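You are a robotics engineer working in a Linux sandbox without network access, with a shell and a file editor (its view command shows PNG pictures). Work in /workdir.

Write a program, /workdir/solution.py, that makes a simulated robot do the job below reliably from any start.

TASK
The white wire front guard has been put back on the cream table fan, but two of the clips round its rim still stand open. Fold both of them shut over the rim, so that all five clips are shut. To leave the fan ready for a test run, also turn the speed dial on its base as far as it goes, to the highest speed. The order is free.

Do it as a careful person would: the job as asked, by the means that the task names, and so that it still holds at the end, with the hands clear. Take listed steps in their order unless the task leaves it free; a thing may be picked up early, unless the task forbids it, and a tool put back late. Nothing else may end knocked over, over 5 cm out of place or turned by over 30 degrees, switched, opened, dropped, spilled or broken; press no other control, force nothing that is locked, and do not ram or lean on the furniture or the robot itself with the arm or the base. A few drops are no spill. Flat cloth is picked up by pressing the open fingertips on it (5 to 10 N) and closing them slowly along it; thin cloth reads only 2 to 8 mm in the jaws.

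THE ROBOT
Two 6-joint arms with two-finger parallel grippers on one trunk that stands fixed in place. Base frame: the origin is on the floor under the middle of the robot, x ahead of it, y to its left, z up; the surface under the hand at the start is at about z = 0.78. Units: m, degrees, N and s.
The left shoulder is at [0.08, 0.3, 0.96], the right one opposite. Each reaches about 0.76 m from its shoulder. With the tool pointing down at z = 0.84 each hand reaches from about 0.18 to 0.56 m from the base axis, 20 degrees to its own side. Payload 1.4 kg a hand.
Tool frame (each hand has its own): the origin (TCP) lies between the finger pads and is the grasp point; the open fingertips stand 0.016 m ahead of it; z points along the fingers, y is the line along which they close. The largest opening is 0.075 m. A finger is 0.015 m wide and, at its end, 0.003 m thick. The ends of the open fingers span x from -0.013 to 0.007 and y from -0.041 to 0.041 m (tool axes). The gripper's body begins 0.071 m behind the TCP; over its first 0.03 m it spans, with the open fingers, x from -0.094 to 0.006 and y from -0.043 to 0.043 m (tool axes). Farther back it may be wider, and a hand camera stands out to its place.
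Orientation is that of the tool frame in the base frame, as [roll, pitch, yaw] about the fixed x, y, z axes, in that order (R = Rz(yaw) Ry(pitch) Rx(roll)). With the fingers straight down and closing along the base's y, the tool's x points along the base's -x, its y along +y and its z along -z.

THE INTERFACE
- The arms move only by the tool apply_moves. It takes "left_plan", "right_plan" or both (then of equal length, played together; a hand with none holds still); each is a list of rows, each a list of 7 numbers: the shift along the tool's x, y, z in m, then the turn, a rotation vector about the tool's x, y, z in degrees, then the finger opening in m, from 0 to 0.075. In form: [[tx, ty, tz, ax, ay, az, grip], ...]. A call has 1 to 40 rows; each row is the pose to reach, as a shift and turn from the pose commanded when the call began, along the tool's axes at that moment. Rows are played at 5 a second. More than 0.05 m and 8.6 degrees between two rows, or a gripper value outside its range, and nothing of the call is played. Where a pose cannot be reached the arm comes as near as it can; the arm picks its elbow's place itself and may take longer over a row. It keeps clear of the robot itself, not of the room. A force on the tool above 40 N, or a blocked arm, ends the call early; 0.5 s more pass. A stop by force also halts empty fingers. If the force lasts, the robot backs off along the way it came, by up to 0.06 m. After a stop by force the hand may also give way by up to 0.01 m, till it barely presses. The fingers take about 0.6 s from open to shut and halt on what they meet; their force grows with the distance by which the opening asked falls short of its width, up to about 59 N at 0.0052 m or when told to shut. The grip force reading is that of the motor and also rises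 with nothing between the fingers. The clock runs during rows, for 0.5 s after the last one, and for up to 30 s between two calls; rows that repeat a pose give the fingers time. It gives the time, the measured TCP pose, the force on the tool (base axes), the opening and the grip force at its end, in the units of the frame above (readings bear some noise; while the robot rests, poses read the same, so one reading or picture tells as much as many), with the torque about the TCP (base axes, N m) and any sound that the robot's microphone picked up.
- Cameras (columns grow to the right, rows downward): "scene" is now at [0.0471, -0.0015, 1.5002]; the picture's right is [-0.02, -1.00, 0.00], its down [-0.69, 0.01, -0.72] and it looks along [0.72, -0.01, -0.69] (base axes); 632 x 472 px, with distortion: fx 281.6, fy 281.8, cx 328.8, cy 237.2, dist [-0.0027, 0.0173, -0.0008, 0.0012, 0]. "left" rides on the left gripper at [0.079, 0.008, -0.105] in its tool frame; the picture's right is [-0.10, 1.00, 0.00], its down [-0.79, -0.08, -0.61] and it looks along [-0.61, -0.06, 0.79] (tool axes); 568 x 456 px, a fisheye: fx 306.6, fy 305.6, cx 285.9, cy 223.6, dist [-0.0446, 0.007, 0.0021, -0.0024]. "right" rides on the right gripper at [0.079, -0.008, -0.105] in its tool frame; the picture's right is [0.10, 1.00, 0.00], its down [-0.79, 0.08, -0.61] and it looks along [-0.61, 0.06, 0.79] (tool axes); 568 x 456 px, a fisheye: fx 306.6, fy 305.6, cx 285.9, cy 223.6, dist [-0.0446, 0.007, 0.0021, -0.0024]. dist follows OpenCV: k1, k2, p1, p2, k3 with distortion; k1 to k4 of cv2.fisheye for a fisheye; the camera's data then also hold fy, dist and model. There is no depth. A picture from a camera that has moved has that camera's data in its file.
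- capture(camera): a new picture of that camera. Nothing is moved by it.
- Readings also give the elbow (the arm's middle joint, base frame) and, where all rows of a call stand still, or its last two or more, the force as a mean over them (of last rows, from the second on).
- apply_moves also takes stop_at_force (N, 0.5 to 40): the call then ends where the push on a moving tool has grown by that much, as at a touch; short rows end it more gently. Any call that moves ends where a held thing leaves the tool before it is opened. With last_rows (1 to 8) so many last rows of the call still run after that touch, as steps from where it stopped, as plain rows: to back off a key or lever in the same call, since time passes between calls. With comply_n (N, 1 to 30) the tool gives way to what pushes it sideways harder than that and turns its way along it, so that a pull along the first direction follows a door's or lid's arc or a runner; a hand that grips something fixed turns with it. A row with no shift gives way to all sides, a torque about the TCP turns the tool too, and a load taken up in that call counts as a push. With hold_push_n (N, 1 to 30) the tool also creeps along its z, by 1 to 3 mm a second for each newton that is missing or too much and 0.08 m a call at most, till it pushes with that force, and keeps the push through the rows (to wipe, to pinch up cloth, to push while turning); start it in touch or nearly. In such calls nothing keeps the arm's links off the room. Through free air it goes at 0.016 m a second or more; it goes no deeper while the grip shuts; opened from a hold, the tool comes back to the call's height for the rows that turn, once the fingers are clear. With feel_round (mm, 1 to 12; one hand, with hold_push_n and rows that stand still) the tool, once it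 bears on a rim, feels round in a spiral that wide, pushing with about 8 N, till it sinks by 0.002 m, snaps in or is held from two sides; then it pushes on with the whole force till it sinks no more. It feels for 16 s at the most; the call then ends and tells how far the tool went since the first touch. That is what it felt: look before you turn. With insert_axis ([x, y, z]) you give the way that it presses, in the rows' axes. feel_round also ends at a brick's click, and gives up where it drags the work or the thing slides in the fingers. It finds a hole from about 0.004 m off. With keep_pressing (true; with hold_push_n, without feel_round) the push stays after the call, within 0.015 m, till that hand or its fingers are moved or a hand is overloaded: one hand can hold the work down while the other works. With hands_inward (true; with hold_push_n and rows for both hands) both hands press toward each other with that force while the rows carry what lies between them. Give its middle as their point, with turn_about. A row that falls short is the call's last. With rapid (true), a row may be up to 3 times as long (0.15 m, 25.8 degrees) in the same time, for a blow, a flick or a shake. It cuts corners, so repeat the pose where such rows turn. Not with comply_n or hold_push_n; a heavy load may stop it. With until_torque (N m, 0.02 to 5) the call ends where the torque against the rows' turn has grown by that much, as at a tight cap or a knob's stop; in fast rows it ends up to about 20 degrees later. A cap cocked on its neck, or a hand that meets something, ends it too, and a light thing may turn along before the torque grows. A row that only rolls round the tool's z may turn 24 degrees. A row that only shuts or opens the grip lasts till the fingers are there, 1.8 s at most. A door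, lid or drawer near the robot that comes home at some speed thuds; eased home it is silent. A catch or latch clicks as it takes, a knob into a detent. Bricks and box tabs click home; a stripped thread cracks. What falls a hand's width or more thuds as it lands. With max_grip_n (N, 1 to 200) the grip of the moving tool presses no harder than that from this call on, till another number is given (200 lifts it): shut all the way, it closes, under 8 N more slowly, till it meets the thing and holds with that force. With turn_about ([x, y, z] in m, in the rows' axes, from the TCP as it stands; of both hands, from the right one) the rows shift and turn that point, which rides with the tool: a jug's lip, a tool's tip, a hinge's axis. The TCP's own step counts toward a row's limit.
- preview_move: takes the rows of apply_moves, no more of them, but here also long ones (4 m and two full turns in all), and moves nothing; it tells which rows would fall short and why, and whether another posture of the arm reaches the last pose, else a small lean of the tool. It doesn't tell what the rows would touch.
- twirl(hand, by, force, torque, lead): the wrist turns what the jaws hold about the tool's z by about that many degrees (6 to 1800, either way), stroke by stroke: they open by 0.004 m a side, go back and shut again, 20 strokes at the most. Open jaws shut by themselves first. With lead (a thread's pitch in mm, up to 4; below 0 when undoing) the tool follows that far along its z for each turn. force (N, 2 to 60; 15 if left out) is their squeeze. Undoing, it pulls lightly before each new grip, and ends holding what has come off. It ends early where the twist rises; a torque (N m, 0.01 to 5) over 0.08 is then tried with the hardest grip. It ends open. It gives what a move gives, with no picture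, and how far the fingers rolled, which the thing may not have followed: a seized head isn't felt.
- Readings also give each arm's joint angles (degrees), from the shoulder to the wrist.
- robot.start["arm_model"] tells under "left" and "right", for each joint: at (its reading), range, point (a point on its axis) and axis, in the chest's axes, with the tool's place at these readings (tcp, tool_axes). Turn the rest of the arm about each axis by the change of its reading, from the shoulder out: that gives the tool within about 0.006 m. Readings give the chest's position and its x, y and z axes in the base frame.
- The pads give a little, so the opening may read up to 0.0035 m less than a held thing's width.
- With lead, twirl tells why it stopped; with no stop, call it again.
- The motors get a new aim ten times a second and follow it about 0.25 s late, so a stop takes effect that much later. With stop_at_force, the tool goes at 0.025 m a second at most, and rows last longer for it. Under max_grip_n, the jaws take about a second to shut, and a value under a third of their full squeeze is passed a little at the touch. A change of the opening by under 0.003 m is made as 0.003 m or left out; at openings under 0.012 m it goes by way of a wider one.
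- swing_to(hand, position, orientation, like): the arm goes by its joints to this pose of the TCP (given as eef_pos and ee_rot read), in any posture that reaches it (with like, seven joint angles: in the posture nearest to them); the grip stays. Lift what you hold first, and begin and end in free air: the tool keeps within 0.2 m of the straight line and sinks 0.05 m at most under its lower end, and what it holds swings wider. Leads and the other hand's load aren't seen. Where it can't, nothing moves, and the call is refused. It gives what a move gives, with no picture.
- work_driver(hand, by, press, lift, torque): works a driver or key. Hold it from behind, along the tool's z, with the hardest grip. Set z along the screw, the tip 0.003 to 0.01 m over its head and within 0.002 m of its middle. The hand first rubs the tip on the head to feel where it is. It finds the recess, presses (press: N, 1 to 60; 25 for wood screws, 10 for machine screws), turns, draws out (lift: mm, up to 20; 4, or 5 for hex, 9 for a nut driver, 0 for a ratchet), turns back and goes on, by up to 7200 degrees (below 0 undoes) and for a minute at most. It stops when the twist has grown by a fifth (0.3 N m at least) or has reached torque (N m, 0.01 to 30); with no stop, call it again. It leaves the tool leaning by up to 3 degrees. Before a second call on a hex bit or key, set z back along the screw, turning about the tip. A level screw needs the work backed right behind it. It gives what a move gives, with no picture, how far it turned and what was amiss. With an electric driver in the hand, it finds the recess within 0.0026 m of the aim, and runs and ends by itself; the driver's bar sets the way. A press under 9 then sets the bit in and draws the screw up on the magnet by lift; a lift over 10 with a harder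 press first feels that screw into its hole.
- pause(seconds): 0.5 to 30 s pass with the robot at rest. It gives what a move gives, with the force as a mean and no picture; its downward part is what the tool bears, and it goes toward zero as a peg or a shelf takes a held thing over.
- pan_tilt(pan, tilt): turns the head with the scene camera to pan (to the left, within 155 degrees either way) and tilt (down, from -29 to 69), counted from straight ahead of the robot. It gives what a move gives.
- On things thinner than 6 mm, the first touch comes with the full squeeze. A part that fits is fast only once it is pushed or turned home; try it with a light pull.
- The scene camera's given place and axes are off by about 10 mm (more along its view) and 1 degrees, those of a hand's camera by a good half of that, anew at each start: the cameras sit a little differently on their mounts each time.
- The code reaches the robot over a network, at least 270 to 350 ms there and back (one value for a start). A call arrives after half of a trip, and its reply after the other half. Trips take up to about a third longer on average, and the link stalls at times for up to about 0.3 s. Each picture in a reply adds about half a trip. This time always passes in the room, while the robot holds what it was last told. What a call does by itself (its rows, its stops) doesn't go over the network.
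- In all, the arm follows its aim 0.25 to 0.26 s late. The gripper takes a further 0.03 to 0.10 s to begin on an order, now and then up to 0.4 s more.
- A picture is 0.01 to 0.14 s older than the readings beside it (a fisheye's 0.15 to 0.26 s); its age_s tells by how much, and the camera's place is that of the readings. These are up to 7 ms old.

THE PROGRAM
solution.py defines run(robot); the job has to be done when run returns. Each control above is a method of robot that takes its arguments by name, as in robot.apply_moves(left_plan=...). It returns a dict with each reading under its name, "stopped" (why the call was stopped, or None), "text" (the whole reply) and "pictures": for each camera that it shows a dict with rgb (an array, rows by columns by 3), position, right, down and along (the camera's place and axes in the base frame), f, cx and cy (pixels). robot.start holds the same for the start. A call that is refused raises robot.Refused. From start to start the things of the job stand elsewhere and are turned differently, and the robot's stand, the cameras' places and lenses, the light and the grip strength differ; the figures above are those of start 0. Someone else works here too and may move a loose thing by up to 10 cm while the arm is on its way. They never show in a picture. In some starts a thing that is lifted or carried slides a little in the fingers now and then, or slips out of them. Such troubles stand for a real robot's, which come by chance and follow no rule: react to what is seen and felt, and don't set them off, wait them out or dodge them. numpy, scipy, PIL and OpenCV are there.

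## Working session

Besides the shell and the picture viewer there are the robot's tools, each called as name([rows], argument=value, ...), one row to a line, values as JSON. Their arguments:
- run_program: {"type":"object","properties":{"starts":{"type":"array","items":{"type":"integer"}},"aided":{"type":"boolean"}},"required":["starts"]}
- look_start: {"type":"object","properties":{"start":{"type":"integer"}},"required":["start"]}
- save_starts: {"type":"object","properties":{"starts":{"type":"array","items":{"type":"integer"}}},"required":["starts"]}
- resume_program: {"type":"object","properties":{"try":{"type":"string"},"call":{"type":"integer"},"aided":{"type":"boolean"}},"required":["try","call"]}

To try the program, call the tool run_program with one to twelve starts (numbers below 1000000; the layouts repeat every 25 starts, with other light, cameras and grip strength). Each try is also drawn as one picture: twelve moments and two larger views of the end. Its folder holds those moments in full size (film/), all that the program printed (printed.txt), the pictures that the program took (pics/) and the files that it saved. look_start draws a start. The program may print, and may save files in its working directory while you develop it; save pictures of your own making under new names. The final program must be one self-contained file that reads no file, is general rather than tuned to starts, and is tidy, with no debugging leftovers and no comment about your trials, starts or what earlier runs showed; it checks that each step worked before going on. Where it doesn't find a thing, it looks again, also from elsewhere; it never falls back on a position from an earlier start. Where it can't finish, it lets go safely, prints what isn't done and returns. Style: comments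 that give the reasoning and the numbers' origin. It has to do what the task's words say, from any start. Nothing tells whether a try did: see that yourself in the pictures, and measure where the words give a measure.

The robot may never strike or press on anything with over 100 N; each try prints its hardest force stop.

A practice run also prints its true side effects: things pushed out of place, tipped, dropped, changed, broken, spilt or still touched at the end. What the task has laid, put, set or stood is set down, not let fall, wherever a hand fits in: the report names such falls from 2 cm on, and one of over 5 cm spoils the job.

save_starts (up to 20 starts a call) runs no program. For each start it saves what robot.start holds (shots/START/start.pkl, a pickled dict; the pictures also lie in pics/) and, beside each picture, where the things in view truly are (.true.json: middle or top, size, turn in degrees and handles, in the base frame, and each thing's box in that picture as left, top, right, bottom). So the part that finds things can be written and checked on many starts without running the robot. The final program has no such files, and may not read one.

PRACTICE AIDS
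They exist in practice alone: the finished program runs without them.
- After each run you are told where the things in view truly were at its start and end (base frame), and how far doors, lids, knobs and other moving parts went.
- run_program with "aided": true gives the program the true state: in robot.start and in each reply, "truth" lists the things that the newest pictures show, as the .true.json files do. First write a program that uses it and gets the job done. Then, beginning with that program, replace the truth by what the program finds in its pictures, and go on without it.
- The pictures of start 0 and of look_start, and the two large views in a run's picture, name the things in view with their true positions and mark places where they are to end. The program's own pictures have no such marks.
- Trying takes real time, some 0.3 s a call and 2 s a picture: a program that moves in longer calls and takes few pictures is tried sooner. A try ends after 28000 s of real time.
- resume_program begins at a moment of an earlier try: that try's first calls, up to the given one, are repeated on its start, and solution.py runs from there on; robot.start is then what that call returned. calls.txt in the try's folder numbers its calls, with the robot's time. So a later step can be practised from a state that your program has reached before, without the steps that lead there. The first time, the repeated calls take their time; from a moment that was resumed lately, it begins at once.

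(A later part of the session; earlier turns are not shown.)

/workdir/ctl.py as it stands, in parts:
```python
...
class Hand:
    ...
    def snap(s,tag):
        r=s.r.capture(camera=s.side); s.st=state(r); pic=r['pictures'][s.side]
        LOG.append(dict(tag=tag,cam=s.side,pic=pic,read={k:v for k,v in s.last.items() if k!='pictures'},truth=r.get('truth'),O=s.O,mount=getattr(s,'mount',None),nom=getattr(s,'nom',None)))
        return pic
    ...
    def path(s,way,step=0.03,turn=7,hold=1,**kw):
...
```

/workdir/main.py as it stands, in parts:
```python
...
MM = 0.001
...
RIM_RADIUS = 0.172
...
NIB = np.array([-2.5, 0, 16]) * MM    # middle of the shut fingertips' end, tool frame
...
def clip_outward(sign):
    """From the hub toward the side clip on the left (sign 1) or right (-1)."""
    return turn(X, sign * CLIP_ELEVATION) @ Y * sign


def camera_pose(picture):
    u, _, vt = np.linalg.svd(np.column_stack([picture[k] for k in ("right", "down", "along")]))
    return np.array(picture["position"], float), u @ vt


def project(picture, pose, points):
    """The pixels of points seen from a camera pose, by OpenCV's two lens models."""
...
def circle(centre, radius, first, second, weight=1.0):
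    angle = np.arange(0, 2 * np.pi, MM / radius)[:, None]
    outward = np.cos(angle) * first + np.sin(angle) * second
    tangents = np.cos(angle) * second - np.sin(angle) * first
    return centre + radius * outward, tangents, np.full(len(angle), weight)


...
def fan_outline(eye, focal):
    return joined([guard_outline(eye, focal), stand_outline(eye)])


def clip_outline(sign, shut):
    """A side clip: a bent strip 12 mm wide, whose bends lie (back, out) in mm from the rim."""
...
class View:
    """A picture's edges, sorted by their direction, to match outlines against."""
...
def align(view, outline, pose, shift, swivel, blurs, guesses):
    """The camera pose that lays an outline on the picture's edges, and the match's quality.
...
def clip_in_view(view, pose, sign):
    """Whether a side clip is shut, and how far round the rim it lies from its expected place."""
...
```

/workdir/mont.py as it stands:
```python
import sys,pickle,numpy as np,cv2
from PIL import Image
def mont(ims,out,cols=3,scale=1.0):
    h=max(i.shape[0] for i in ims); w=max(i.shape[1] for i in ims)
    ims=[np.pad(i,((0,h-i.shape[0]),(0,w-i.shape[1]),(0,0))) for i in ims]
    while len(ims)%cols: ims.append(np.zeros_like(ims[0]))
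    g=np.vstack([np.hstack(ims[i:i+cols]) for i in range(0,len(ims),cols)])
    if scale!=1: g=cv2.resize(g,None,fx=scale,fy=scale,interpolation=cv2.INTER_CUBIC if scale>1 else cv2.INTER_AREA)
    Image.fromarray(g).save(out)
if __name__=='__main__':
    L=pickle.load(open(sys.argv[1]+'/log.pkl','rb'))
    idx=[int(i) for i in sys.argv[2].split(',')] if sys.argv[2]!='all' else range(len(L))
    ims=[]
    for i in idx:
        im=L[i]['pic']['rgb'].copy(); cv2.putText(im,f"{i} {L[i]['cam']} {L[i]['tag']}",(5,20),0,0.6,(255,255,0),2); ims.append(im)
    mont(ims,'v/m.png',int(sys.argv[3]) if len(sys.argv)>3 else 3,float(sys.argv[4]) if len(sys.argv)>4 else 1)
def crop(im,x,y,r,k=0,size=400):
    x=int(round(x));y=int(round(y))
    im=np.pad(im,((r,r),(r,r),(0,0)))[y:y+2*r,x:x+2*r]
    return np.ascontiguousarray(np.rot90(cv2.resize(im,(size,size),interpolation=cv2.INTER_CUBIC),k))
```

View /workdir/runs/019_start20/film.png

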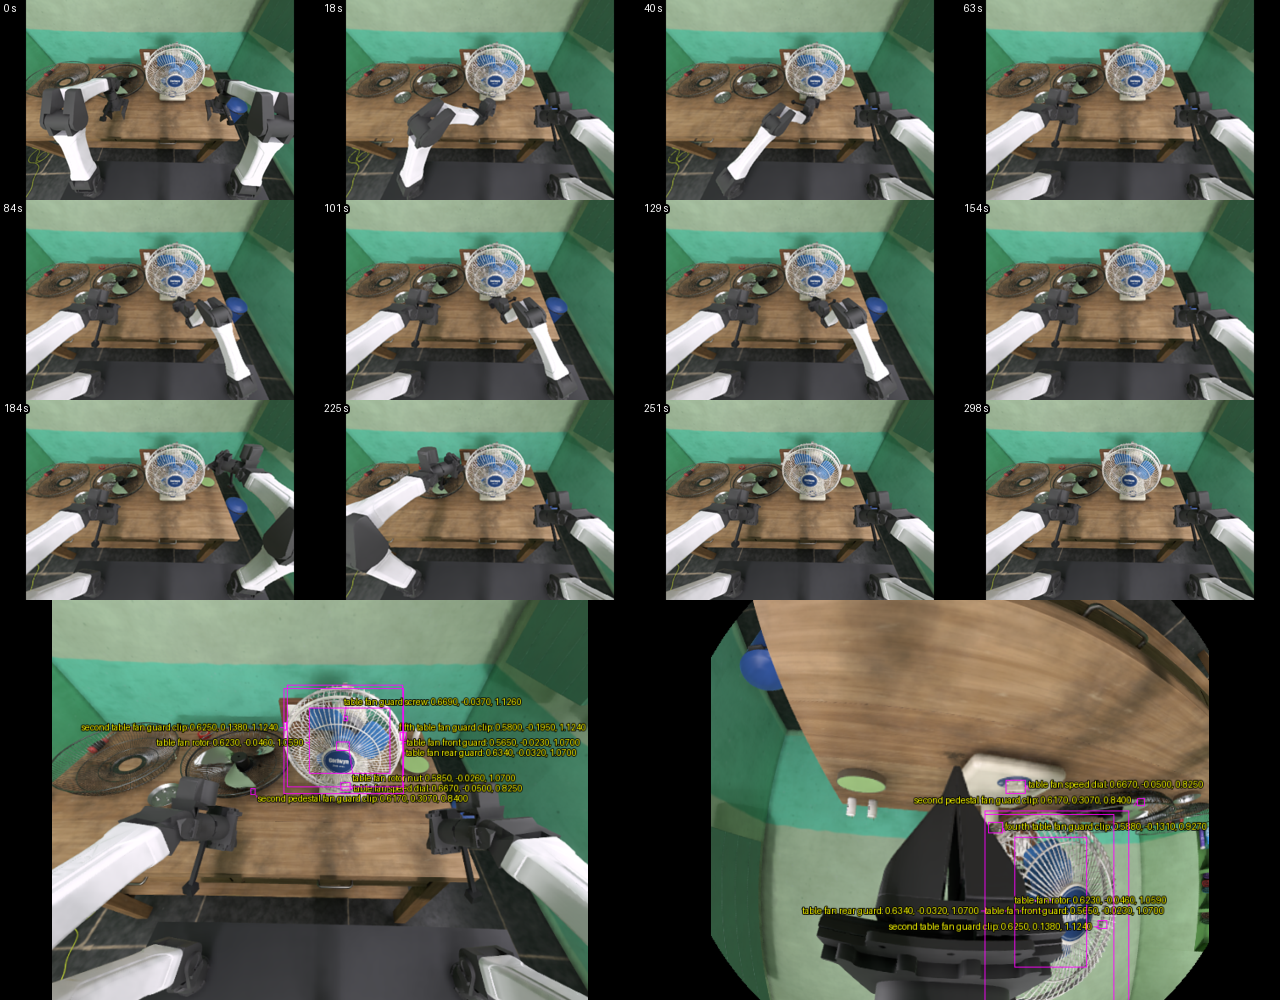

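```bash
cd /workdir && python - <<'EOF'
import numpy as np,cv2
from PIL import Image
from mont import mont,crop
def L(r,n):
    im=np.array(Image.open(f'runs/{r}/pics/{n}.png').convert('RGB')); return im
ims=[]
for n in ['157_left','160_left','162_left','164_left','181_left','192_left','195_left','197_left','199_left','211_left','213_left']:
    im=crop(L('019_start20',n),285,150,130,0,390); cv2.putText(im,n,(5,20),0,0.6,(255,255,0),2); ims.append(im)
mont(ims,'v/s20.png',4)
ims=[]
for r,ns in (('018_start16',['136_right','155_right','158_right']),('018_start15',None)):
    if ns is None:
        import glob,os
        al=[os.path.basename(p)[:-4] for p in sorted(glob.glob(f'runs/{r}/pics/*_right.png'))]
        ns=[al[-5],al[-2],al[-1]]
    for n in ns:
        im=crop(L(r,n),300,140,130,0,420); cv2.putText(im,r+' '+n,(5,20),0,0.6,(255,255,0),2); ims.append(im)
mont(ims,'v/s16.png',3)
EOF
awk '{printf "%s:%s  ",$1,$4}' runs/018_start16/calls.txt | cut -c1500-
```

```text
swing_to  104:capture  105:swing_to  106:apply_moves  107:capture  108:apply_moves  109:capture  110:apply_moves  111:capture  112:apply_moves  113:capture  114:apply_moves  115:capture  116:apply_moves  117:apply_moves  118:apply_moves  119:apply_moves  120:apply_moves  121:apply_moves  122:apply_moves  123:apply_moves  124:apply_moves  125:apply_moves  126:apply_moves  127:apply_moves  128:capture  129:apply_moves  130:capture  131:apply_moves  132:apply_moves  133:apply_moves  134:swing_to  135:capture  136:swing_to  137:apply_moves  138:capture  139:apply_moves  140:capture  141:apply_moves  142:capture  143:apply_moves  144:capture  145:apply_moves  146:capture  147:apply_moves  148:apply_moves  149:apply_moves  150:apply_moves  151:apply_moves  152:apply_moves  153:apply_moves  154:apply_moves  155:capture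  156:apply_moves  157:capture  158:apply_moves  159:apply_moves  160:apply_moves  161:swing_to  
```

View /workdir/v/s20.png

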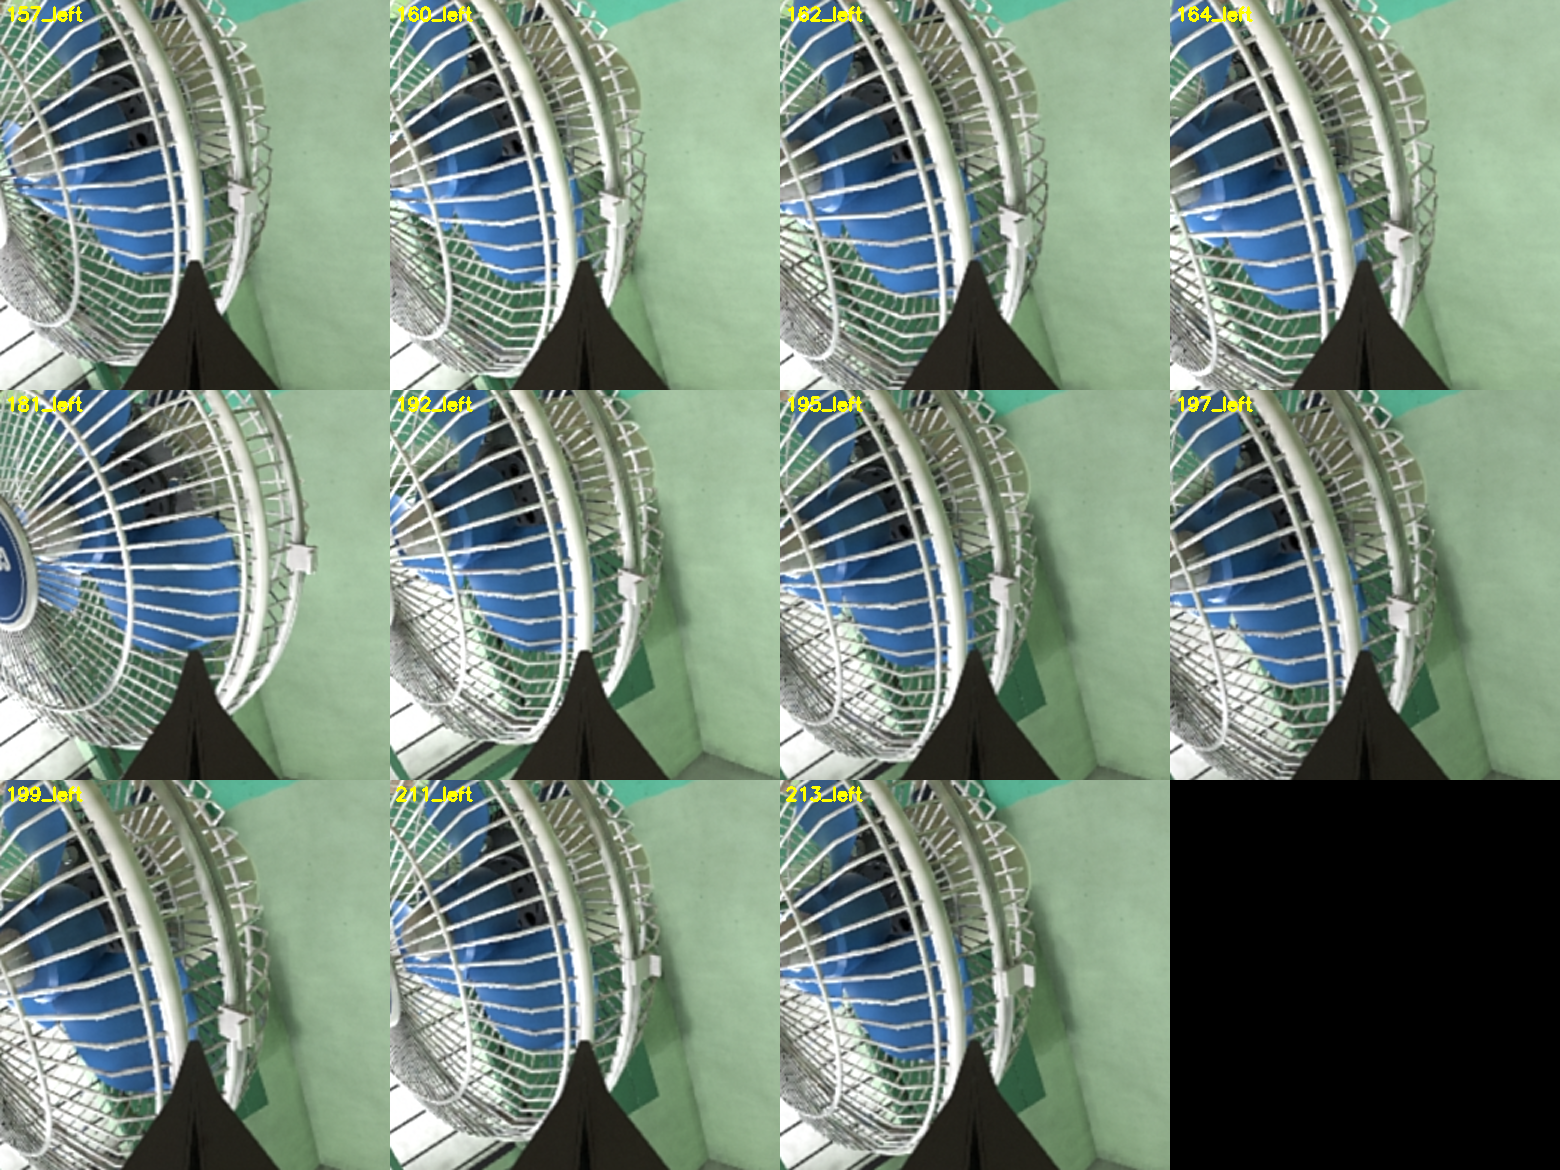

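View /workdir/v/s16.png

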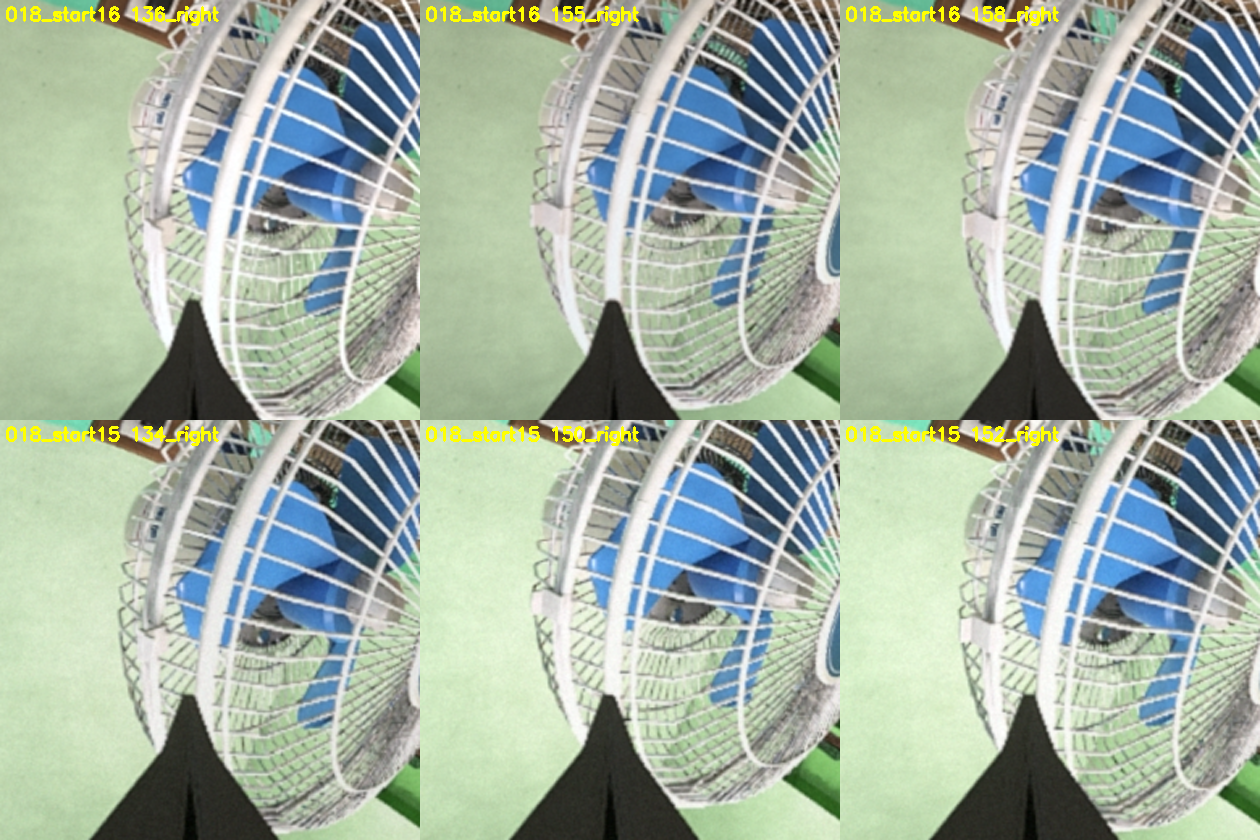

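```bash
cd /workdir && cp main.py main_final1.py && cat main.py dev.py > solution.py && python -c "import solution" && echo ok
```

```text
ok
```

run_program(starts=[20], aided=true)

```text
start 20: the program ran to its end; ended at 249 s after 154 calls; force stops 0; side effects: none; picture: runs/020_start20/film.png
truly, at the start (base frame, m): second table fan guard clip middle [0.586, 0.119, 1.125], turned to 100.0 degrees (shut 0.0, open 100.0); fifth table fan guard clip middle [0.586, -0.219, 1.125], turned to 100.0 degrees (shut 0.0, open 100.0); table fan speed dial middle [0.665, -0.05, 0.825], turned to 0.0 degrees (shut 0.0, open 120.0); second pedestal fan guard clip middle [0.617, 0.307, 0.84], turned to 100.0 degrees (shut 0.0, open 100.0); fourth table fan guard clip middle [0.599, -0.154, 0.927], turned to 0.0 degrees (shut 0.0, open 100.0); third table fan guard clip middle [0.599, 0.054, 0.927], turned to 0.0 degrees (shut 0.0, open 100.0); table fan front guard middle [0.561, -0.05, 1.07], turned -90.0 degrees; table fan rotor nut middle [0.581, -0.05, 1.07], turned -90.0 degrees; table fan rotor middle [0.621, -0.065, 1.059], turned -90.0 degrees; table fan guard screw middle [0.666, -0.05, 1.014], turned -90.0 degrees; third pedestal fan guard clip middle [0.657, 0.587, 0.84], turned to 100.0 degrees (shut 0.0, open 100.0); table fan rear guard middle [0.631, -0.05, 1.07], turned -90.0 degrees; spares drawer middle [0.544, -0.013, 0.647], slid to 0.0 (shut 0.0, open 0.36); pedestal fan guard screw middle [0.616, 0.662, 0.793], turned 0.0 degrees; table fan middle [0.745, -0.05, 0.894], turned 0.0 degrees
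truly, at the end (base frame, m): second table fan guard clip middle [0.599, 0.118, 1.124], turned to -0.0 degrees (shut 0.0, open 100.0); fifth table fan guard clip middle [0.599, -0.218, 1.124], turned to 0.0 degrees (shut 0.0, open 100.0); table fan speed dial middle [0.665, -0.05, 0.825], turned to 120.0 degrees (shut 0.0, open 120.0); fourth table fan guard clip middle [0.599, -0.154, 0.927], turned to 0.0 degrees (shut 0.0, open 100.0); second pedestal fan guard clip middle [0.617, 0.307, 0.84], turned to 100.0 degrees (shut 0.0, open 100.0); table fan front guard middle [0.561, -0.05, 1.07], turned -90.0 degrees; third table fan guard clip middle [0.599, 0.054, 0.927], turned to 0.0 degrees (shut 0.0, open 100.0); table fan rotor nut middle [0.581, -0.05, 1.07], turned -90.0 degrees; table fan rotor middle [0.621, -0.065, 1.059], turned -90.0 degrees; table fan rear guard middle [0.631, -0.05, 1.07], turned -90.0 degrees; table fan guard screw middle [0.666, -0.05, 1.014], turned -90.0 degrees; first table fan guard clip middle [0.599, -0.05, 1.247], turned to -0.0 degrees (shut 0.0, open 100.0)
truly, parts that move: second table fan guard clip turns from 0 (shut) to 100 (open) degrees: 100 at the start, -0 to 100 on the way, -0 at the end; fifth table fan guard clip turns from 0 (shut) to 100 (open) degrees: 100 at the start, 0 to 100 on the way, 0 at the end; table fan speed dial turns from 0 (shut) to 120 (open) degrees: 0 at the start, 0 to 120 on the way, 120 at the end; second pedestal fan guard clip turns from 0 (shut) to 100 (open) degrees: 100 at the start, 100 to 100 on the way, 100 at the end; fourth table fan guard clip turns from 0 (shut) to 100 (open) degrees: 0 at the start, 0 to 0 on the way, 0 at the end; third table fan guard clip turns from 0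 (shut) to 100 (open) degrees: 0 at the start, 0 to 0 on the way, 0 at the end; third pedestal fan guard clip turns from 0 (shut) to 100 (open) degrees: 100 at the start, 100 to 100 on the way, 100 at the end; spares drawer slides from 0 (shut) to 360 (open) mm: 0 at the start, 0 to 0 on the way, 0 at the end
-2 40 36 122 122 oooossoooossBoth clips are shut and the dial is at its stop.
```

```bash
cd /workdir && cat runs/020_start20/trace.txt | tail -48 | cut -c1-190; cat ov.py | head -40
```

```text
CLIP False 1.8
   want [-55.  30.   0.] at [-57.9  30.3  -2.3] trim [ 1.8 -0.2  1.4] F [-2.8 -0.1 -0.9]
look 26 looks_shut  chg [ 0.7 -3.5 -3.5] 0.8 q 0.23 L=100 R=100 D=120 M=-0.0 [0.561, -0.05]
CLIP False 1.0
   want [-42.  16.   0.] at [-42.4  15.4  -1.6] trim [2.  0.2 2.4] F [-3.3  0.5 -1.5]
look 27 looks_shut  chg [-0.3  0.   0.7] 0.4 q 0.22 L=100 R=100 D=120 M=-0.0 [0.561, -0.05]
CLIP False -0.6
   want [-32.  10.   0.] at [-32.6  10.4  -0.5] trim [ 2.4 -0.   2.7] F [-3.1 -0.8 -1. ]
look 28 looks_shut  chg [ 0.5 -0.4 -1.1] 0.3 q 0.21 L=100 R=100 D=120 M=-0.0 [0.561, -0.05]
CLIP False 0.4
   want [-22.   9.   0.] at [-21.6   9.    1.2] trim [ 2.1 -0.   2. ] F [-3.4  0.  -2.2]
   want [-15.   9.   0.] at [-15.4   9.    0.5] trim [ 2.1 -0.   1.7] F [-4.6 -0.3 -2.1]
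   want [-9.  9.  0.] at [-11.7   9.9   1.7] trim [ 2.1 -0.   0.7] F [-2.3  1.9  0.4]
   want [-4. 10.  0.] at [-6.2 13.6  1.6] trim [ 2.1 -0.  -0.3] F [-5.   1.2 -0.6]
   want [ 1. 10.  0.] at [ 0.4 13.7  0.5] trim [ 2.1 -0.  -0.6] F [-5.4  0.4 -1.2]
   want [ 6. 10.  0.] at [ 6.3 13.2 -1.7] trim [ 2.1 -0.   0.4] F [-5.1  0.1 -2.2]
   want [9. 9. 0.] at [ 9.8 11.7 -0.9] trim [ 2.1 -0.   1. ] F [-4.9  0.6 -2.1] heard: click
look 29 looks_shut  chg [-0.3  2.5 -0.6] 0.4 q 0.24 L=100 R=0 D=120 M=-0.0 [0.561, -0.05]
CLIP True 0.2
   want [-55.  30.   0.] at [-58.2  29.8  -4. ] trim [1.9 0.1 2.4] F [-3.1 -1.  -1.7]
look 30 looks_shut  chg [-0.2 -2.5  0.6] 0.3 q 0.23 L=100 R=0 D=120 M=-0.0 [0.561, -0.05]
CLIP True -0.2
FAN [ 598.  -46. 1070.] 0.0
look 31 visit R chg [  4.6  11.3 -11.7] 3.4 q 0.23 L=100 R=0 D=120 M=-0.0 [0.561, -0.05]
look 32 looks_shut  chg [ 7.1 -5.2 -4. ] 1.6 q 0.18 L=100 R=0 D=120 M=-0.0 [0.561, -0.05]
CLIP False 0.2
   want [-55.  30.   0.] at [-57.3  30.7  -3.8] trim [ 1.4 -0.4  2.3] F [-4.4  1.  -2.2]
look 33 looks_shut  chg [0.5 2.2 0.1] 0.3 q 0.17 L=100 R=0 D=120 M=-0.0 [0.561, -0.05]
CLIP False -0.6
   want [-42.  16.   0.] at [-41.9  14.8   0.3] trim [1.3 0.3 2.1] F [-6.8  0.7 -3.7]
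look 34 looks_shut  chg [-0.4 -0.4 -1.1] 0.1 q 0.16 L=100 R=0 D=120 M=-0.0 [0.561, -0.05]
CLIP False -0.2
   want [-32.  10.   0.] at [-33.1  11.4  -0.6] trim [ 2.  -0.6  2.5] F [-6.6  1.2 -4.2]
look 35 looks_shut  chg [0.1 1.  0.7] 0.2 q 0.16 L=100 R=0 D=120 M=-0.0 [0.561, -0.05]
CLIP False 0.6
   want [-22.   9.   0.] at [-23.    9.7   1.1] trim [ 2.5 -1.   1.8] F [-4.1  1.3 -2.9]
   want [-15.   9.   0.] at [-15.3   8.5   0.7] trim [ 2.5 -1.   1.4] F [-4.2 -0.3 -2.8]
   want [-9.  9.  0.] at [-9.9  7.4  1.6] trim [ 2.5 -1.   0.5] F [-8.6  1.2 -5. ]
   want [-4. 10.  0.] at [-5.5  8.2  1.6] trim [ 2.5 -1.  -0.5] F [-4.3  0.1 -2.3]
   want [ 1. 10.  0.] at [0.5 9.9 1.9] trim [ 2.5 -1.  -1.6] F [-4.4  1.  -2.8]
   want [ 6. 10.  0.] at [ 5.2 10.3  1.7] trim [ 2.5 -1.  -2.7] F [-5.8  0.2 -2.8]
   want [9. 9. 0.] at [ 8.1 10.7  1.5] trim [ 2.5 -1.  -3.5] F [-5.6  1.7  0.3]
   want [12.  6.  0.] at [9.  8.  0.8] trim [ 2.5 -1.  -4. ] F [-4.8  1.  -0.5] heard: click
look 36 looks_shut  chg [-0.5 -2.6  0.3] 0.5 q 0.19 L=-0 R=0 D=120 M=-0.1 [0.561, -0.05]
CLIP True 0.6
   want [-55.  30.   0.] at [-57.9  31.9   0. ] trim [ 1.7 -1.2 -0. ] F [-4.1  0.2 -3.4]
look 37 looks_shut  chg [ 0.2  2.5 -1.6] 0.5 q 0.19 L=-0 R=0 D=120 M=-0.1 [0.561, -0.05]
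CLIP True -1.2
import sys,pickle,cv2
from main import *
from mont import mont,crop
def draw(l,S=2):
    pic=l['pic']; pose=l['pose']
    im=cv2.resize(pic['rgb'],None,fx=S,fy=S,interpolation=cv2.INTER_CUBIC)
    P,T,W=fan_outline(pose[0],pic['f'])
    ok=((P-pose[0])@pose[1][:,2]>0.01)&(W>0.3)
    for u,v in (project(pic,pose,P[ok])+0.5)*S: cv2.circle(im,(int(u),int(v)),1,(255,0,255),-1)
    a=60-l['truth']['table fan speed dial']['now']
    V=np.array([DIAL+toward(a)*u*RIB_END+toward(a+90)*v*RIB_SIDE+Z*z for u in (1,-1) for v in (1,-1) for z in (RIB_FOOT,RIB_TOP)])
    for u,v in (project(pic,pose,V)+0.5)*S: cv2.circle(im,(int(u),int(v)),2,(0,255,0),-1)
    return im
if __name__=='__main__':
    ims=[]
    for a in sys.argv[1:]:
        r,i=a.split(':'); l=pickle.load(open(f'runs/{r}/log.pkl','rb'))[int(i)]
        ims.append(np.ascontiguousarray(np.rot90(draw(l),1 if l['cam']=='left' else -1)))
    mont(ims,'v/m.png',min(len(ims),2))
```

```bash
cd /workdir && cat > solution.py <<'EOF'
import pickle
def run(robot):
    s=robot.start
    r=robot.capture(camera='left')
    pickle.dump(dict(start=s,cap=r),open('snap.pkl','wb'))
    print(s['left_eef_pos'],s['left_ee_rot'],s['left_wrist_force'])
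    for t in r.get('truth',[]):
        if 'second table' in t['name'] or 'front guard' in t['name']: print(t)
EOF
```

```text
(no output)
```

resume_program(try="019_start20", call=139, aided=true)

```text
start 20: the program ran to its end; ended at 228 s after 1 calls; force stops 0; side effects: desk fan clip is still touched; picture: runs/021_start20/film.png
truly, at the start (base frame, m): second table fan guard clip middle [0.586, 0.119, 1.125], turned to 100.0 degrees (shut 0.0, open 100.0); fifth table fan guard clip middle [0.586, -0.219, 1.125], turned to 100.0 degrees (shut 0.0, open 100.0); table fan speed dial middle [0.665, -0.05, 0.825], turned to 0.0 degrees (shut 0.0, open 120.0); second pedestal fan guard clip middle [0.617, 0.307, 0.84], turned to 100.0 degrees (shut 0.0, open 100.0); fourth table fan guard clip middle [0.599, -0.154, 0.927], turned to 0.0 degrees (shut 0.0, open 100.0); third table fan guard clip middle [0.599, 0.054, 0.927], turned to 0.0 degrees (shut 0.0, open 100.0); table fan front guard middle [0.561, -0.05, 1.07], turned -90.0 degrees; table fan rotor nut middle [0.581, -0.05, 1.07], turned -90.0 degrees; table fan rotor middle [0.621, -0.065, 1.059], turned -90.0 degrees; table fan guard screw middle [0.666, -0.05, 1.014], turned -90.0 degrees; third pedestal fan guard clip middle [0.657, 0.587, 0.84], turned to 100.0 degrees (shut 0.0, open 100.0); table fan rear guard middle [0.631, -0.05, 1.07], turned -90.0 degrees; spares drawer middle [0.544, -0.013, 0.647], slid to 0.0 (shut 0.0, open 0.36); pedestal fan guard screw middle [0.616, 0.662, 0.793], turned 0.0 degrees; table fan middle [0.745, -0.05, 0.894], turned 0.0 degrees
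truly, at the end (base frame, m): second table fan guard clip middle [0.586, 0.12, 1.125], turned to 97.0 degrees (shut 0.0, open 100.0); fifth table fan guard clip middle [0.599, -0.218, 1.125], turned to 0.2 degrees (shut 0.0, open 100.0); table fan speed dial middle [0.665, -0.05, 0.825], turned to 120.0 degrees (shut 0.0, open 120.0); table fan guard screw middle [0.666, 0.006, 1.07], turned -90.0 degrees; table fan rotor nut middle [0.581, -0.05, 1.07], turned -90.0 degrees; table fan front guard middle [0.561, -0.05, 1.07], turned -90.0 degrees; table fan rotor middle [0.621, -0.065, 1.059], turned -90.0 degrees; table fan rear guard middle [0.631, -0.05, 1.07], turned -90.0 degrees; third table fan guard clip middle [0.599, 0.054, 0.927], turned to 0.0 degrees (shut 0.0, open 100.0); first table fan guard clip middle [0.599, -0.05, 1.247], turned to -0.0 degrees (shut 0.0, open 100.0); table fan guard screw middle [0.666, -0.05, 1.014], turned -90.0 degrees; table fan motor middle [0.733, -0.05, 1.063], turned to -0.0 degrees (shut 0.0, open 42.0); table fan swing knob middle [0.786, -0.05, 1.148], slid to 0.0 (shut 0.0, open 0.01); fourth table fan guard clip middle [0.599, -0.154, 0.927], turned to 0.0 degrees (shut 0.0, open 100.0); second pedestal fan guard clip middle [0.617, 0.307, 0.84], turned to 100.0 degrees (shut 0.0, open 100.0); table fan middle [0.745, -0.05, 0.894], turned 0.0 degrees
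truly, parts that move: second table fan guard clip turns from 0 (shut) to 100 (open) degrees: 100 at the start, 97 to 100 on the way, 97 at the end; fifth table fan guard clip turns from 0 (shut) to 100 (open) degrees: 100 at the start, -0 to 100 on the way, 0.2 at the end; table fan speed dial turns from 0 (shut) to 120 (open) degrees: 0 at the start, 0 to 120 on the way, 120 at the end; second pedestal fan guard clip turns from 0 (shut) to 100 (open) degrees: 100 at the start, 100 to 100 on the way, 100 at the end; fourth table fan guard clip turns from 0 (shut) to 100 (open) degrees: 0 at the start, 0 to 0 on the way, 0 at the end; third table fan guard clip turns from 0 (shut) to 100 (open) degrees: 0 at the start, 0 to 0 on the way, 0 at the end; third pedestal fan guard clip turns from 0 (shut) to 100 (open) degrees: 100 at the start, 100 to 100 on the way, 100 at the end; spares drawer slides from 0 (shut) to 360 (open) mm: 0 at the start, 0 to 0 on the way, 0 at the end
[0.5657, 0.126, 1.1403] [118.6, 71.3, 77.7] [-4.3, 0.7, -1.8]
{'name': 'second table fan guard clip', 'centre': [0.586, 0.12, 1.125], 'handles': [[0.583, 0.124, 1.126]], 'moves': 'turns', 'axis': [0.0, -0.31, 0.95], 'pivot': [0.592, 0.114, 1.123], 'now': 97.1, 'shut_open': [0.0, 100.0]}
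{'name': 'table fan front guard', 'centre': [0.561, -0.05, 1.07], 'size': [0.351, 0.351, 0.069], 'yaw': -90.0, 'tilt': 90, 'foot_top_z': [0.895, 1.245]}
```

resume_program(try="019_start20", call=140, aided=true)

```text
start 20: the program ran to its end; ended at 229 s after 1 calls; force stops 0; side effects: desk fan clip is still touched; picture: runs/022_start20/film.png
truly, at the start (base frame, m): second table fan guard clip middle [0.586, 0.119, 1.125], turned to 100.0 degrees (shut 0.0, open 100.0); fifth table fan guard clip middle [0.586, -0.219, 1.125], turned to 100.0 degrees (shut 0.0, open 100.0); table fan speed dial middle [0.665, -0.05, 0.825], turned to 0.0 degrees (shut 0.0, open 120.0); second pedestal fan guard clip middle [0.617, 0.307, 0.84], turned to 100.0 degrees (shut 0.0, open 100.0); fourth table fan guard clip middle [0.599, -0.154, 0.927], turned to 0.0 degrees (shut 0.0, open 100.0); third table fan guard clip middle [0.599, 0.054, 0.927], turned to 0.0 degrees (shut 0.0, open 100.0); table fan front guard middle [0.561, -0.05, 1.07], turned -90.0 degrees; table fan rotor nut middle [0.581, -0.05, 1.07], turned -90.0 degrees; table fan rotor middle [0.621, -0.065, 1.059], turned -90.0 degrees; table fan guard screw middle [0.666, -0.05, 1.014], turned -90.0 degrees; third pedestal fan guard clip middle [0.657, 0.587, 0.84], turned to 100.0 degrees (shut 0.0, open 100.0); table fan rear guard middle [0.631, -0.05, 1.07], turned -90.0 degrees; spares drawer middle [0.544, -0.013, 0.647], slid to 0.0 (shut 0.0, open 0.36); pedestal fan guard screw middle [0.616, 0.662, 0.793], turned 0.0 degrees; table fan middle [0.745, -0.05, 0.894], turned 0.0 degrees
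truly, at the end (base frame, m): second table fan guard clip middle [0.587, 0.12, 1.125], turned to 91.6 degrees (shut 0.0, open 100.0); fifth table fan guard clip middle [0.599, -0.218, 1.125], turned to 0.2 degrees (shut 0.0, open 100.0); table fan speed dial middle [0.665, -0.05, 0.825], turned to 120.0 degrees (shut 0.0, open 120.0); table fan guard screw middle [0.666, 0.006, 1.07], turned -90.0 degrees; table fan rotor nut middle [0.581, -0.05, 1.07], turned -90.0 degrees; table fan front guard middle [0.561, -0.05, 1.07], turned -90.0 degrees; table fan rotor middle [0.621, -0.065, 1.059], turned -90.0 degrees; table fan rear guard middle [0.631, -0.05, 1.07], turned -90.0 degrees; first table fan guard clip middle [0.599, -0.05, 1.247], turned to -0.0 degrees (shut 0.0, open 100.0); third table fan guard clip middle [0.599, 0.054, 0.927], turned to 0.0 degrees (shut 0.0, open 100.0); table fan guard screw middle [0.666, -0.05, 1.014], turned -90.0 degrees; table fan motor middle [0.733, -0.05, 1.063], turned to -0.0 degrees (shut 0.0, open 42.0); table fan swing knob middle [0.786, -0.05, 1.148], slid to 0.0 (shut 0.0, open 0.01); fourth table fan guard clip middle [0.599, -0.154, 0.927], turned to 0.0 degrees (shut 0.0, open 100.0); second pedestal fan guard clip middle [0.617, 0.307, 0.84], turned to 100.0 degrees (shut 0.0, open 100.0); table fan middle [0.745, -0.05, 0.894], turned 0.0 degrees
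truly, parts that move: second table fan guard clip turns from 0 (shut) to 100 (open) degrees: 100 at the start, 91.6 to 100 on the way, 91.6 at the end; fifth table fan guard clip turns from 0 (shut) to 100 (open) degrees: 100 at the start, 0.2 to 100 on the way, 0.2 at the end; table fan speed dial turns from 0 (shut) to 120 (open) degrees: 0 at the start, 0 to 120 on the way, 120 at the end; second pedestal fan guard clip turns from 0 (shut) to 100 (open) degrees: 100 at the start, 100 to 100 on the way, 100 at the end; fourth table fan guard clip turns from 0 (shut) to 100 (open) degrees: 0 at the start, 0 to 0 on the way, 0 at the end; third table fan guard clip turns from 0 (shut) to 100 (open) degrees: 0 at the start, 0 to 0 on the way, 0 at the end; third pedestal fan guard clip turns from 0 (shut) to 100 (open) degrees: 100 at the start, 100 to 100 on the way, 100 at the end; spares drawer slides from 0 (shut) to 360 (open) mm: 0 at the start, 0 to 0 on the way, 0 at the end
[0.5683, 0.1255, 1.1409] [119.4, 71.4, 78.1] [-5.6, 0.4, -3.0]
{'name': 'second table fan guard clip', 'centre': [0.587, 0.12, 1.125], 'handles': [[0.584, 0.124, 1.127]], 'moves': 'turns', 'axis': [0.0, -0.31, 0.95], 'pivot': [0.592, 0.114, 1.123], 'now': 91.6, 'shut_open': [0.0, 100.0]}
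{'name': 'table fan front guard', 'centre': [0.561, -0.05, 1.07], 'size': [0.351, 0.351, 0.069], 'yaw': -90.0, 'tilt': 90, 'foot_top_z': [0.895, 1.245]}
```

resume_program(try="019_start20", call=142, aided=true)

```text
start 20: the program ran to its end; ended at 232 s after 1 calls; force stops 0; side effects: desk fan front guard is still touched; desk fan clip is still touched; picture: runs/023_start20/film.png
truly, at the start (base frame, m): second table fan guard clip middle [0.586, 0.119, 1.125], turned to 100.0 degrees (shut 0.0, open 100.0); fifth table fan guard clip middle [0.586, -0.219, 1.125], turned to 100.0 degrees (shut 0.0, open 100.0); table fan speed dial middle [0.665, -0.05, 0.825], turned to 0.0 degrees (shut 0.0, open 120.0); second pedestal fan guard clip middle [0.617, 0.307, 0.84], turned to 100.0 degrees (shut 0.0, open 100.0); fourth table fan guard clip middle [0.599, -0.154, 0.927], turned to 0.0 degrees (shut 0.0, open 100.0); third table fan guard clip middle [0.599, 0.054, 0.927], turned to 0.0 degrees (shut 0.0, open 100.0); table fan front guard middle [0.561, -0.05, 1.07], turned -90.0 degrees; table fan rotor nut middle [0.581, -0.05, 1.07], turned -90.0 degrees; table fan rotor middle [0.621, -0.065, 1.059], turned -90.0 degrees; table fan guard screw middle [0.666, -0.05, 1.014], turned -90.0 degrees; third pedestal fan guard clip middle [0.657, 0.587, 0.84], turned to 100.0 degrees (shut 0.0, open 100.0); table fan rear guard middle [0.631, -0.05, 1.07], turned -90.0 degrees; spares drawer middle [0.544, -0.013, 0.647], slid to 0.0 (shut 0.0, open 0.36); pedestal fan guard screw middle [0.616, 0.662, 0.793], turned 0.0 degrees; table fan middle [0.745, -0.05, 0.894], turned 0.0 degrees
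truly, at the end (base frame, m): second table fan guard clip middle [0.594, 0.127, 1.125], turned to 95.4 degrees (shut 0.0, open 100.0); fifth table fan guard clip middle [0.592, -0.211, 1.124], turned to 0.1 degrees (shut 0.0, open 100.0); table fan speed dial middle [0.665, -0.05, 0.825], turned to 120.0 degrees (shut 0.0, open 120.0); table fan guard screw middle [0.668, 0.01, 1.07], turned -92.0 degrees; table fan rotor nut middle [0.581, -0.042, 1.07], turned -92.0 degrees; table fan front guard middle [0.561, -0.042, 1.07], turned -92.0 degrees; table fan rotor middle [0.621, -0.06, 1.059], turned -92.0 degrees; table fan rear guard middle [0.631, -0.044, 1.07], turned -92.0 degrees; first table fan guard clip middle [0.599, -0.043, 1.247], turned to -0.0 degrees (shut 0.0, open 100.0); third table fan guard clip middle [0.603, 0.061, 0.927], turned to 0.0 degrees (shut 0.0, open 100.0); table fan motor middle [0.733, -0.049, 1.063], turned to -2.3 degrees (shut 0.0, open 42.0); fourth table fan guard clip middle [0.595, -0.147, 0.927], turned to 0.0 degrees (shut 0.0, open 100.0); second pedestal fan guard clip middle [0.617, 0.307, 0.84], turned to 100.0 degrees (shut 0.0, open 100.0); table fan middle [0.745, -0.05, 0.894], turned 0.0 degrees
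truly, parts that move: second table fan guard clip turns from 0 (shut) to 100 (open) degrees: 100 at the start, 91.2 to 100 on the way, 95.4 at the end; fifth table fan guard clip turns from 0 (shut) to 100 (open) degrees: 100 at the start, 0.1 to 100 on the way, 0.1 at the end; table fan speed dial turns from 0 (shut) to 120 (open) degrees: 0 at the start, 0 to 120 on the way, 120 at the end; second pedestal fan guard clip turns from 0 (shut) to 100 (open) degrees: 100 at the start, 100 to 100 on the way, 100 at the end; fourth table fan guard clip turns from 0 (shut) to 100 (open) degrees: 0 at the start, 0 to 0 on the way, 0 at the end; third table fan guard clip turns from 0 (shut) to 100 (open) degrees: 0 at the start, 0 to 0 on the way, 0 at the end; third pedestal fan guard clip turns from 0 (shut) to 100 (open) degrees: 100 at the start, 100 to 100 on the way, 100 at the end; spares drawer slides from 0 (shut) to 360 (open) mm: 0 at the start, 0 to 0 on the way, 0 at the end
[0.5755, 0.1274, 1.1404] [122.3, 71.6, 80.4] [-8.1, 2.3, -1.8]
{'name': 'second table fan guard clip', 'centre': [0.594, 0.127, 1.125], 'handles': [[0.59, 0.131, 1.126]], 'moves': 'turns', 'axis': [-0.01, -0.31, 0.95], 'pivot': [0.599, 0.121, 1.123], 'now': 95.4, 'shut_open': [0.0, 100.0]}
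{'name': 'table fan front guard', 'centre': [0.561, -0.042, 1.07], 'size': [0.351, 0.351, 0.069], 'yaw': -92.0, 'tilt': 90, 'foot_top_z': [0.895, 1.245]}
```

```bash
cd /workdir && cp main_final1.py solution.py && cat > an20.py <<'EOF'
import pickle,json,numpy as np,cv2
from PIL import Image
from main import *
from mont import mont,crop
np.set_printoptions(precision=1,suppress=True,linewidth=200)
def load(r,n):
    p=json.load(open(f'runs/{r}/pics/{n}.json')); p['rgb']=np.array(Image.open(f'runs/{r}/pics/{n}.png').convert('RGB')); return p
L=pickle.load(open('runs/020_start20/log.pkl','rb'))
mount=[e for e in L if e['cam']=='left'][-1]['mount']
# mount as found in the failed try
p0=load('019_start20','002_left'); rd=L[0]['read']
ax=Rotation.from_euler('xyz',rd['left_ee_rot'],degrees=True).as_matrix(); e,ea=camera_pose(L[0]['pic'])
gm=ax.T@(e-np.array(rd['left_eef_pos'])),ax.T@ea
m2,q=align(View(p0),fingers_outline,gm,5*MM,0.35,(3,2,1.2,0.7),5000)
print('mount',(mount[0]-gm[0])*1e3,(m2[0]-gm[0])*1e3,q)
mount=m2
out=clip_outward(1); B=np.array([X,out,-np.cross(out,X)])
def nib(pose):
    a=pose[1]@mount[1].T
    return B@(pose[0]+a@(NIB-mount[0])-RIM_RADIUS*out)*1e3
ref={e_i:L[i] for e_i,i in zip(('157_left','160_left','162_left','164_left'),(32,33,34,35))}
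ims=[]
def show(p,pose,name):
    S=6;r=60;cx,cy=300,165
    im=crop(p['rgb'],cx,cy,r,0,2*r*S)
    for O,c in ((fan_outline(pose[0],p['f']),(255,0,255)),(clip_outline(1,False),(255,0,0))):
        P,T,W=O; ok=((P-pose[0])@pose[1][:,2]>0.01)&(W>0.2)
        for u,v in (project(p,pose,P[ok])-[cx-r,cy-r]+0.5)*S: cv2.circle(im,(int(u),int(v)),1,c,-1)
    cv2.putText(im,name,(5,20),0,0.7,(255,255,0),2); ims.append(im)
last=None
for n,e in ref.items():
    p=load('019_start20',n); v=View(p,True)
    res=[]
    pose,_=align(v,fan_outline,e['pose'],5*MM,1.2,(5,3,2,1.2),10000); pose,q=align(v,fan_outline,pose,2*MM,0.6,(1.2,0.7),300)
    print(n,nib(pose),round(q,3),clip_in_view(v,pose,1),' good try:',nib(e['pose']),round(e['q'],3))
    last=(p,pose)
show(*last,'failed 164'); show(L[35]['pic'],L[35]['pose'],'good')
for r in ('021','022','023'):
    s=pickle.load(open(f'runs/{r}_start20/snap.pkl','rb')); p=s['cap']['pictures']['left']; v=View(p,True)
    e0,a0=camera_pose(last[0]); e1,a1=camera_pose(p); T=last[1][1]@a0.T
    guess=last[1][0]+T@(e1-e0),T@a1
    pose,_=align(v,fan_outline,guess,5*MM,1.2,(5,3,2,1.2),10000); pose,q=align(v,fan_outline,pose,2*MM,0.6,(1.2,0.7),300)
    print(r,'by readings',nib(guess),'by picture',nib(pose),round(q,3)); show(p,pose,r)
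mont(ims,'v/m.png',3,0.72)
EOF
python an20.py
```

```text
mount [ 1.9 -0.6 -4.6] [ 1.9 -0.6 -4.6] 0.4107964995306242
157_left [-68.8  32.2  -2.6] 0.183 (np.False_, np.float64(2.6645352591003757e-15))  good try: [-66.4  32.   -2.4] 0.182
160_left [-57.4  32.5  -4.6] 0.175 (np.False_, np.float64(-0.5999999999999979))  good try: [-56.7  32.5  -4.3] 0.174
162_left [-43.5  16.5  -0.8] 0.173 (np.False_, np.float64(0.20000000000000284))  good try: [-42.4  14.1  -0.4] 0.164
164_left [-31.6  10.1   3.5] 0.161 (np.False_, np.float64(1.8000000000000043))  good try: [-33.1  12.   -0.1] 0.164
021 by readings [-8.9  7.1  2.4] by picture [-10.2   5.1   6.2] 0.175
022 by readings [-6.4  6.6  2.7] by picture [-7.4  3.3  4.2] 0.172
023 by readings [0.7 8.1 1.1] by picture [-8.1 -0.2  4.7] 0.169
```

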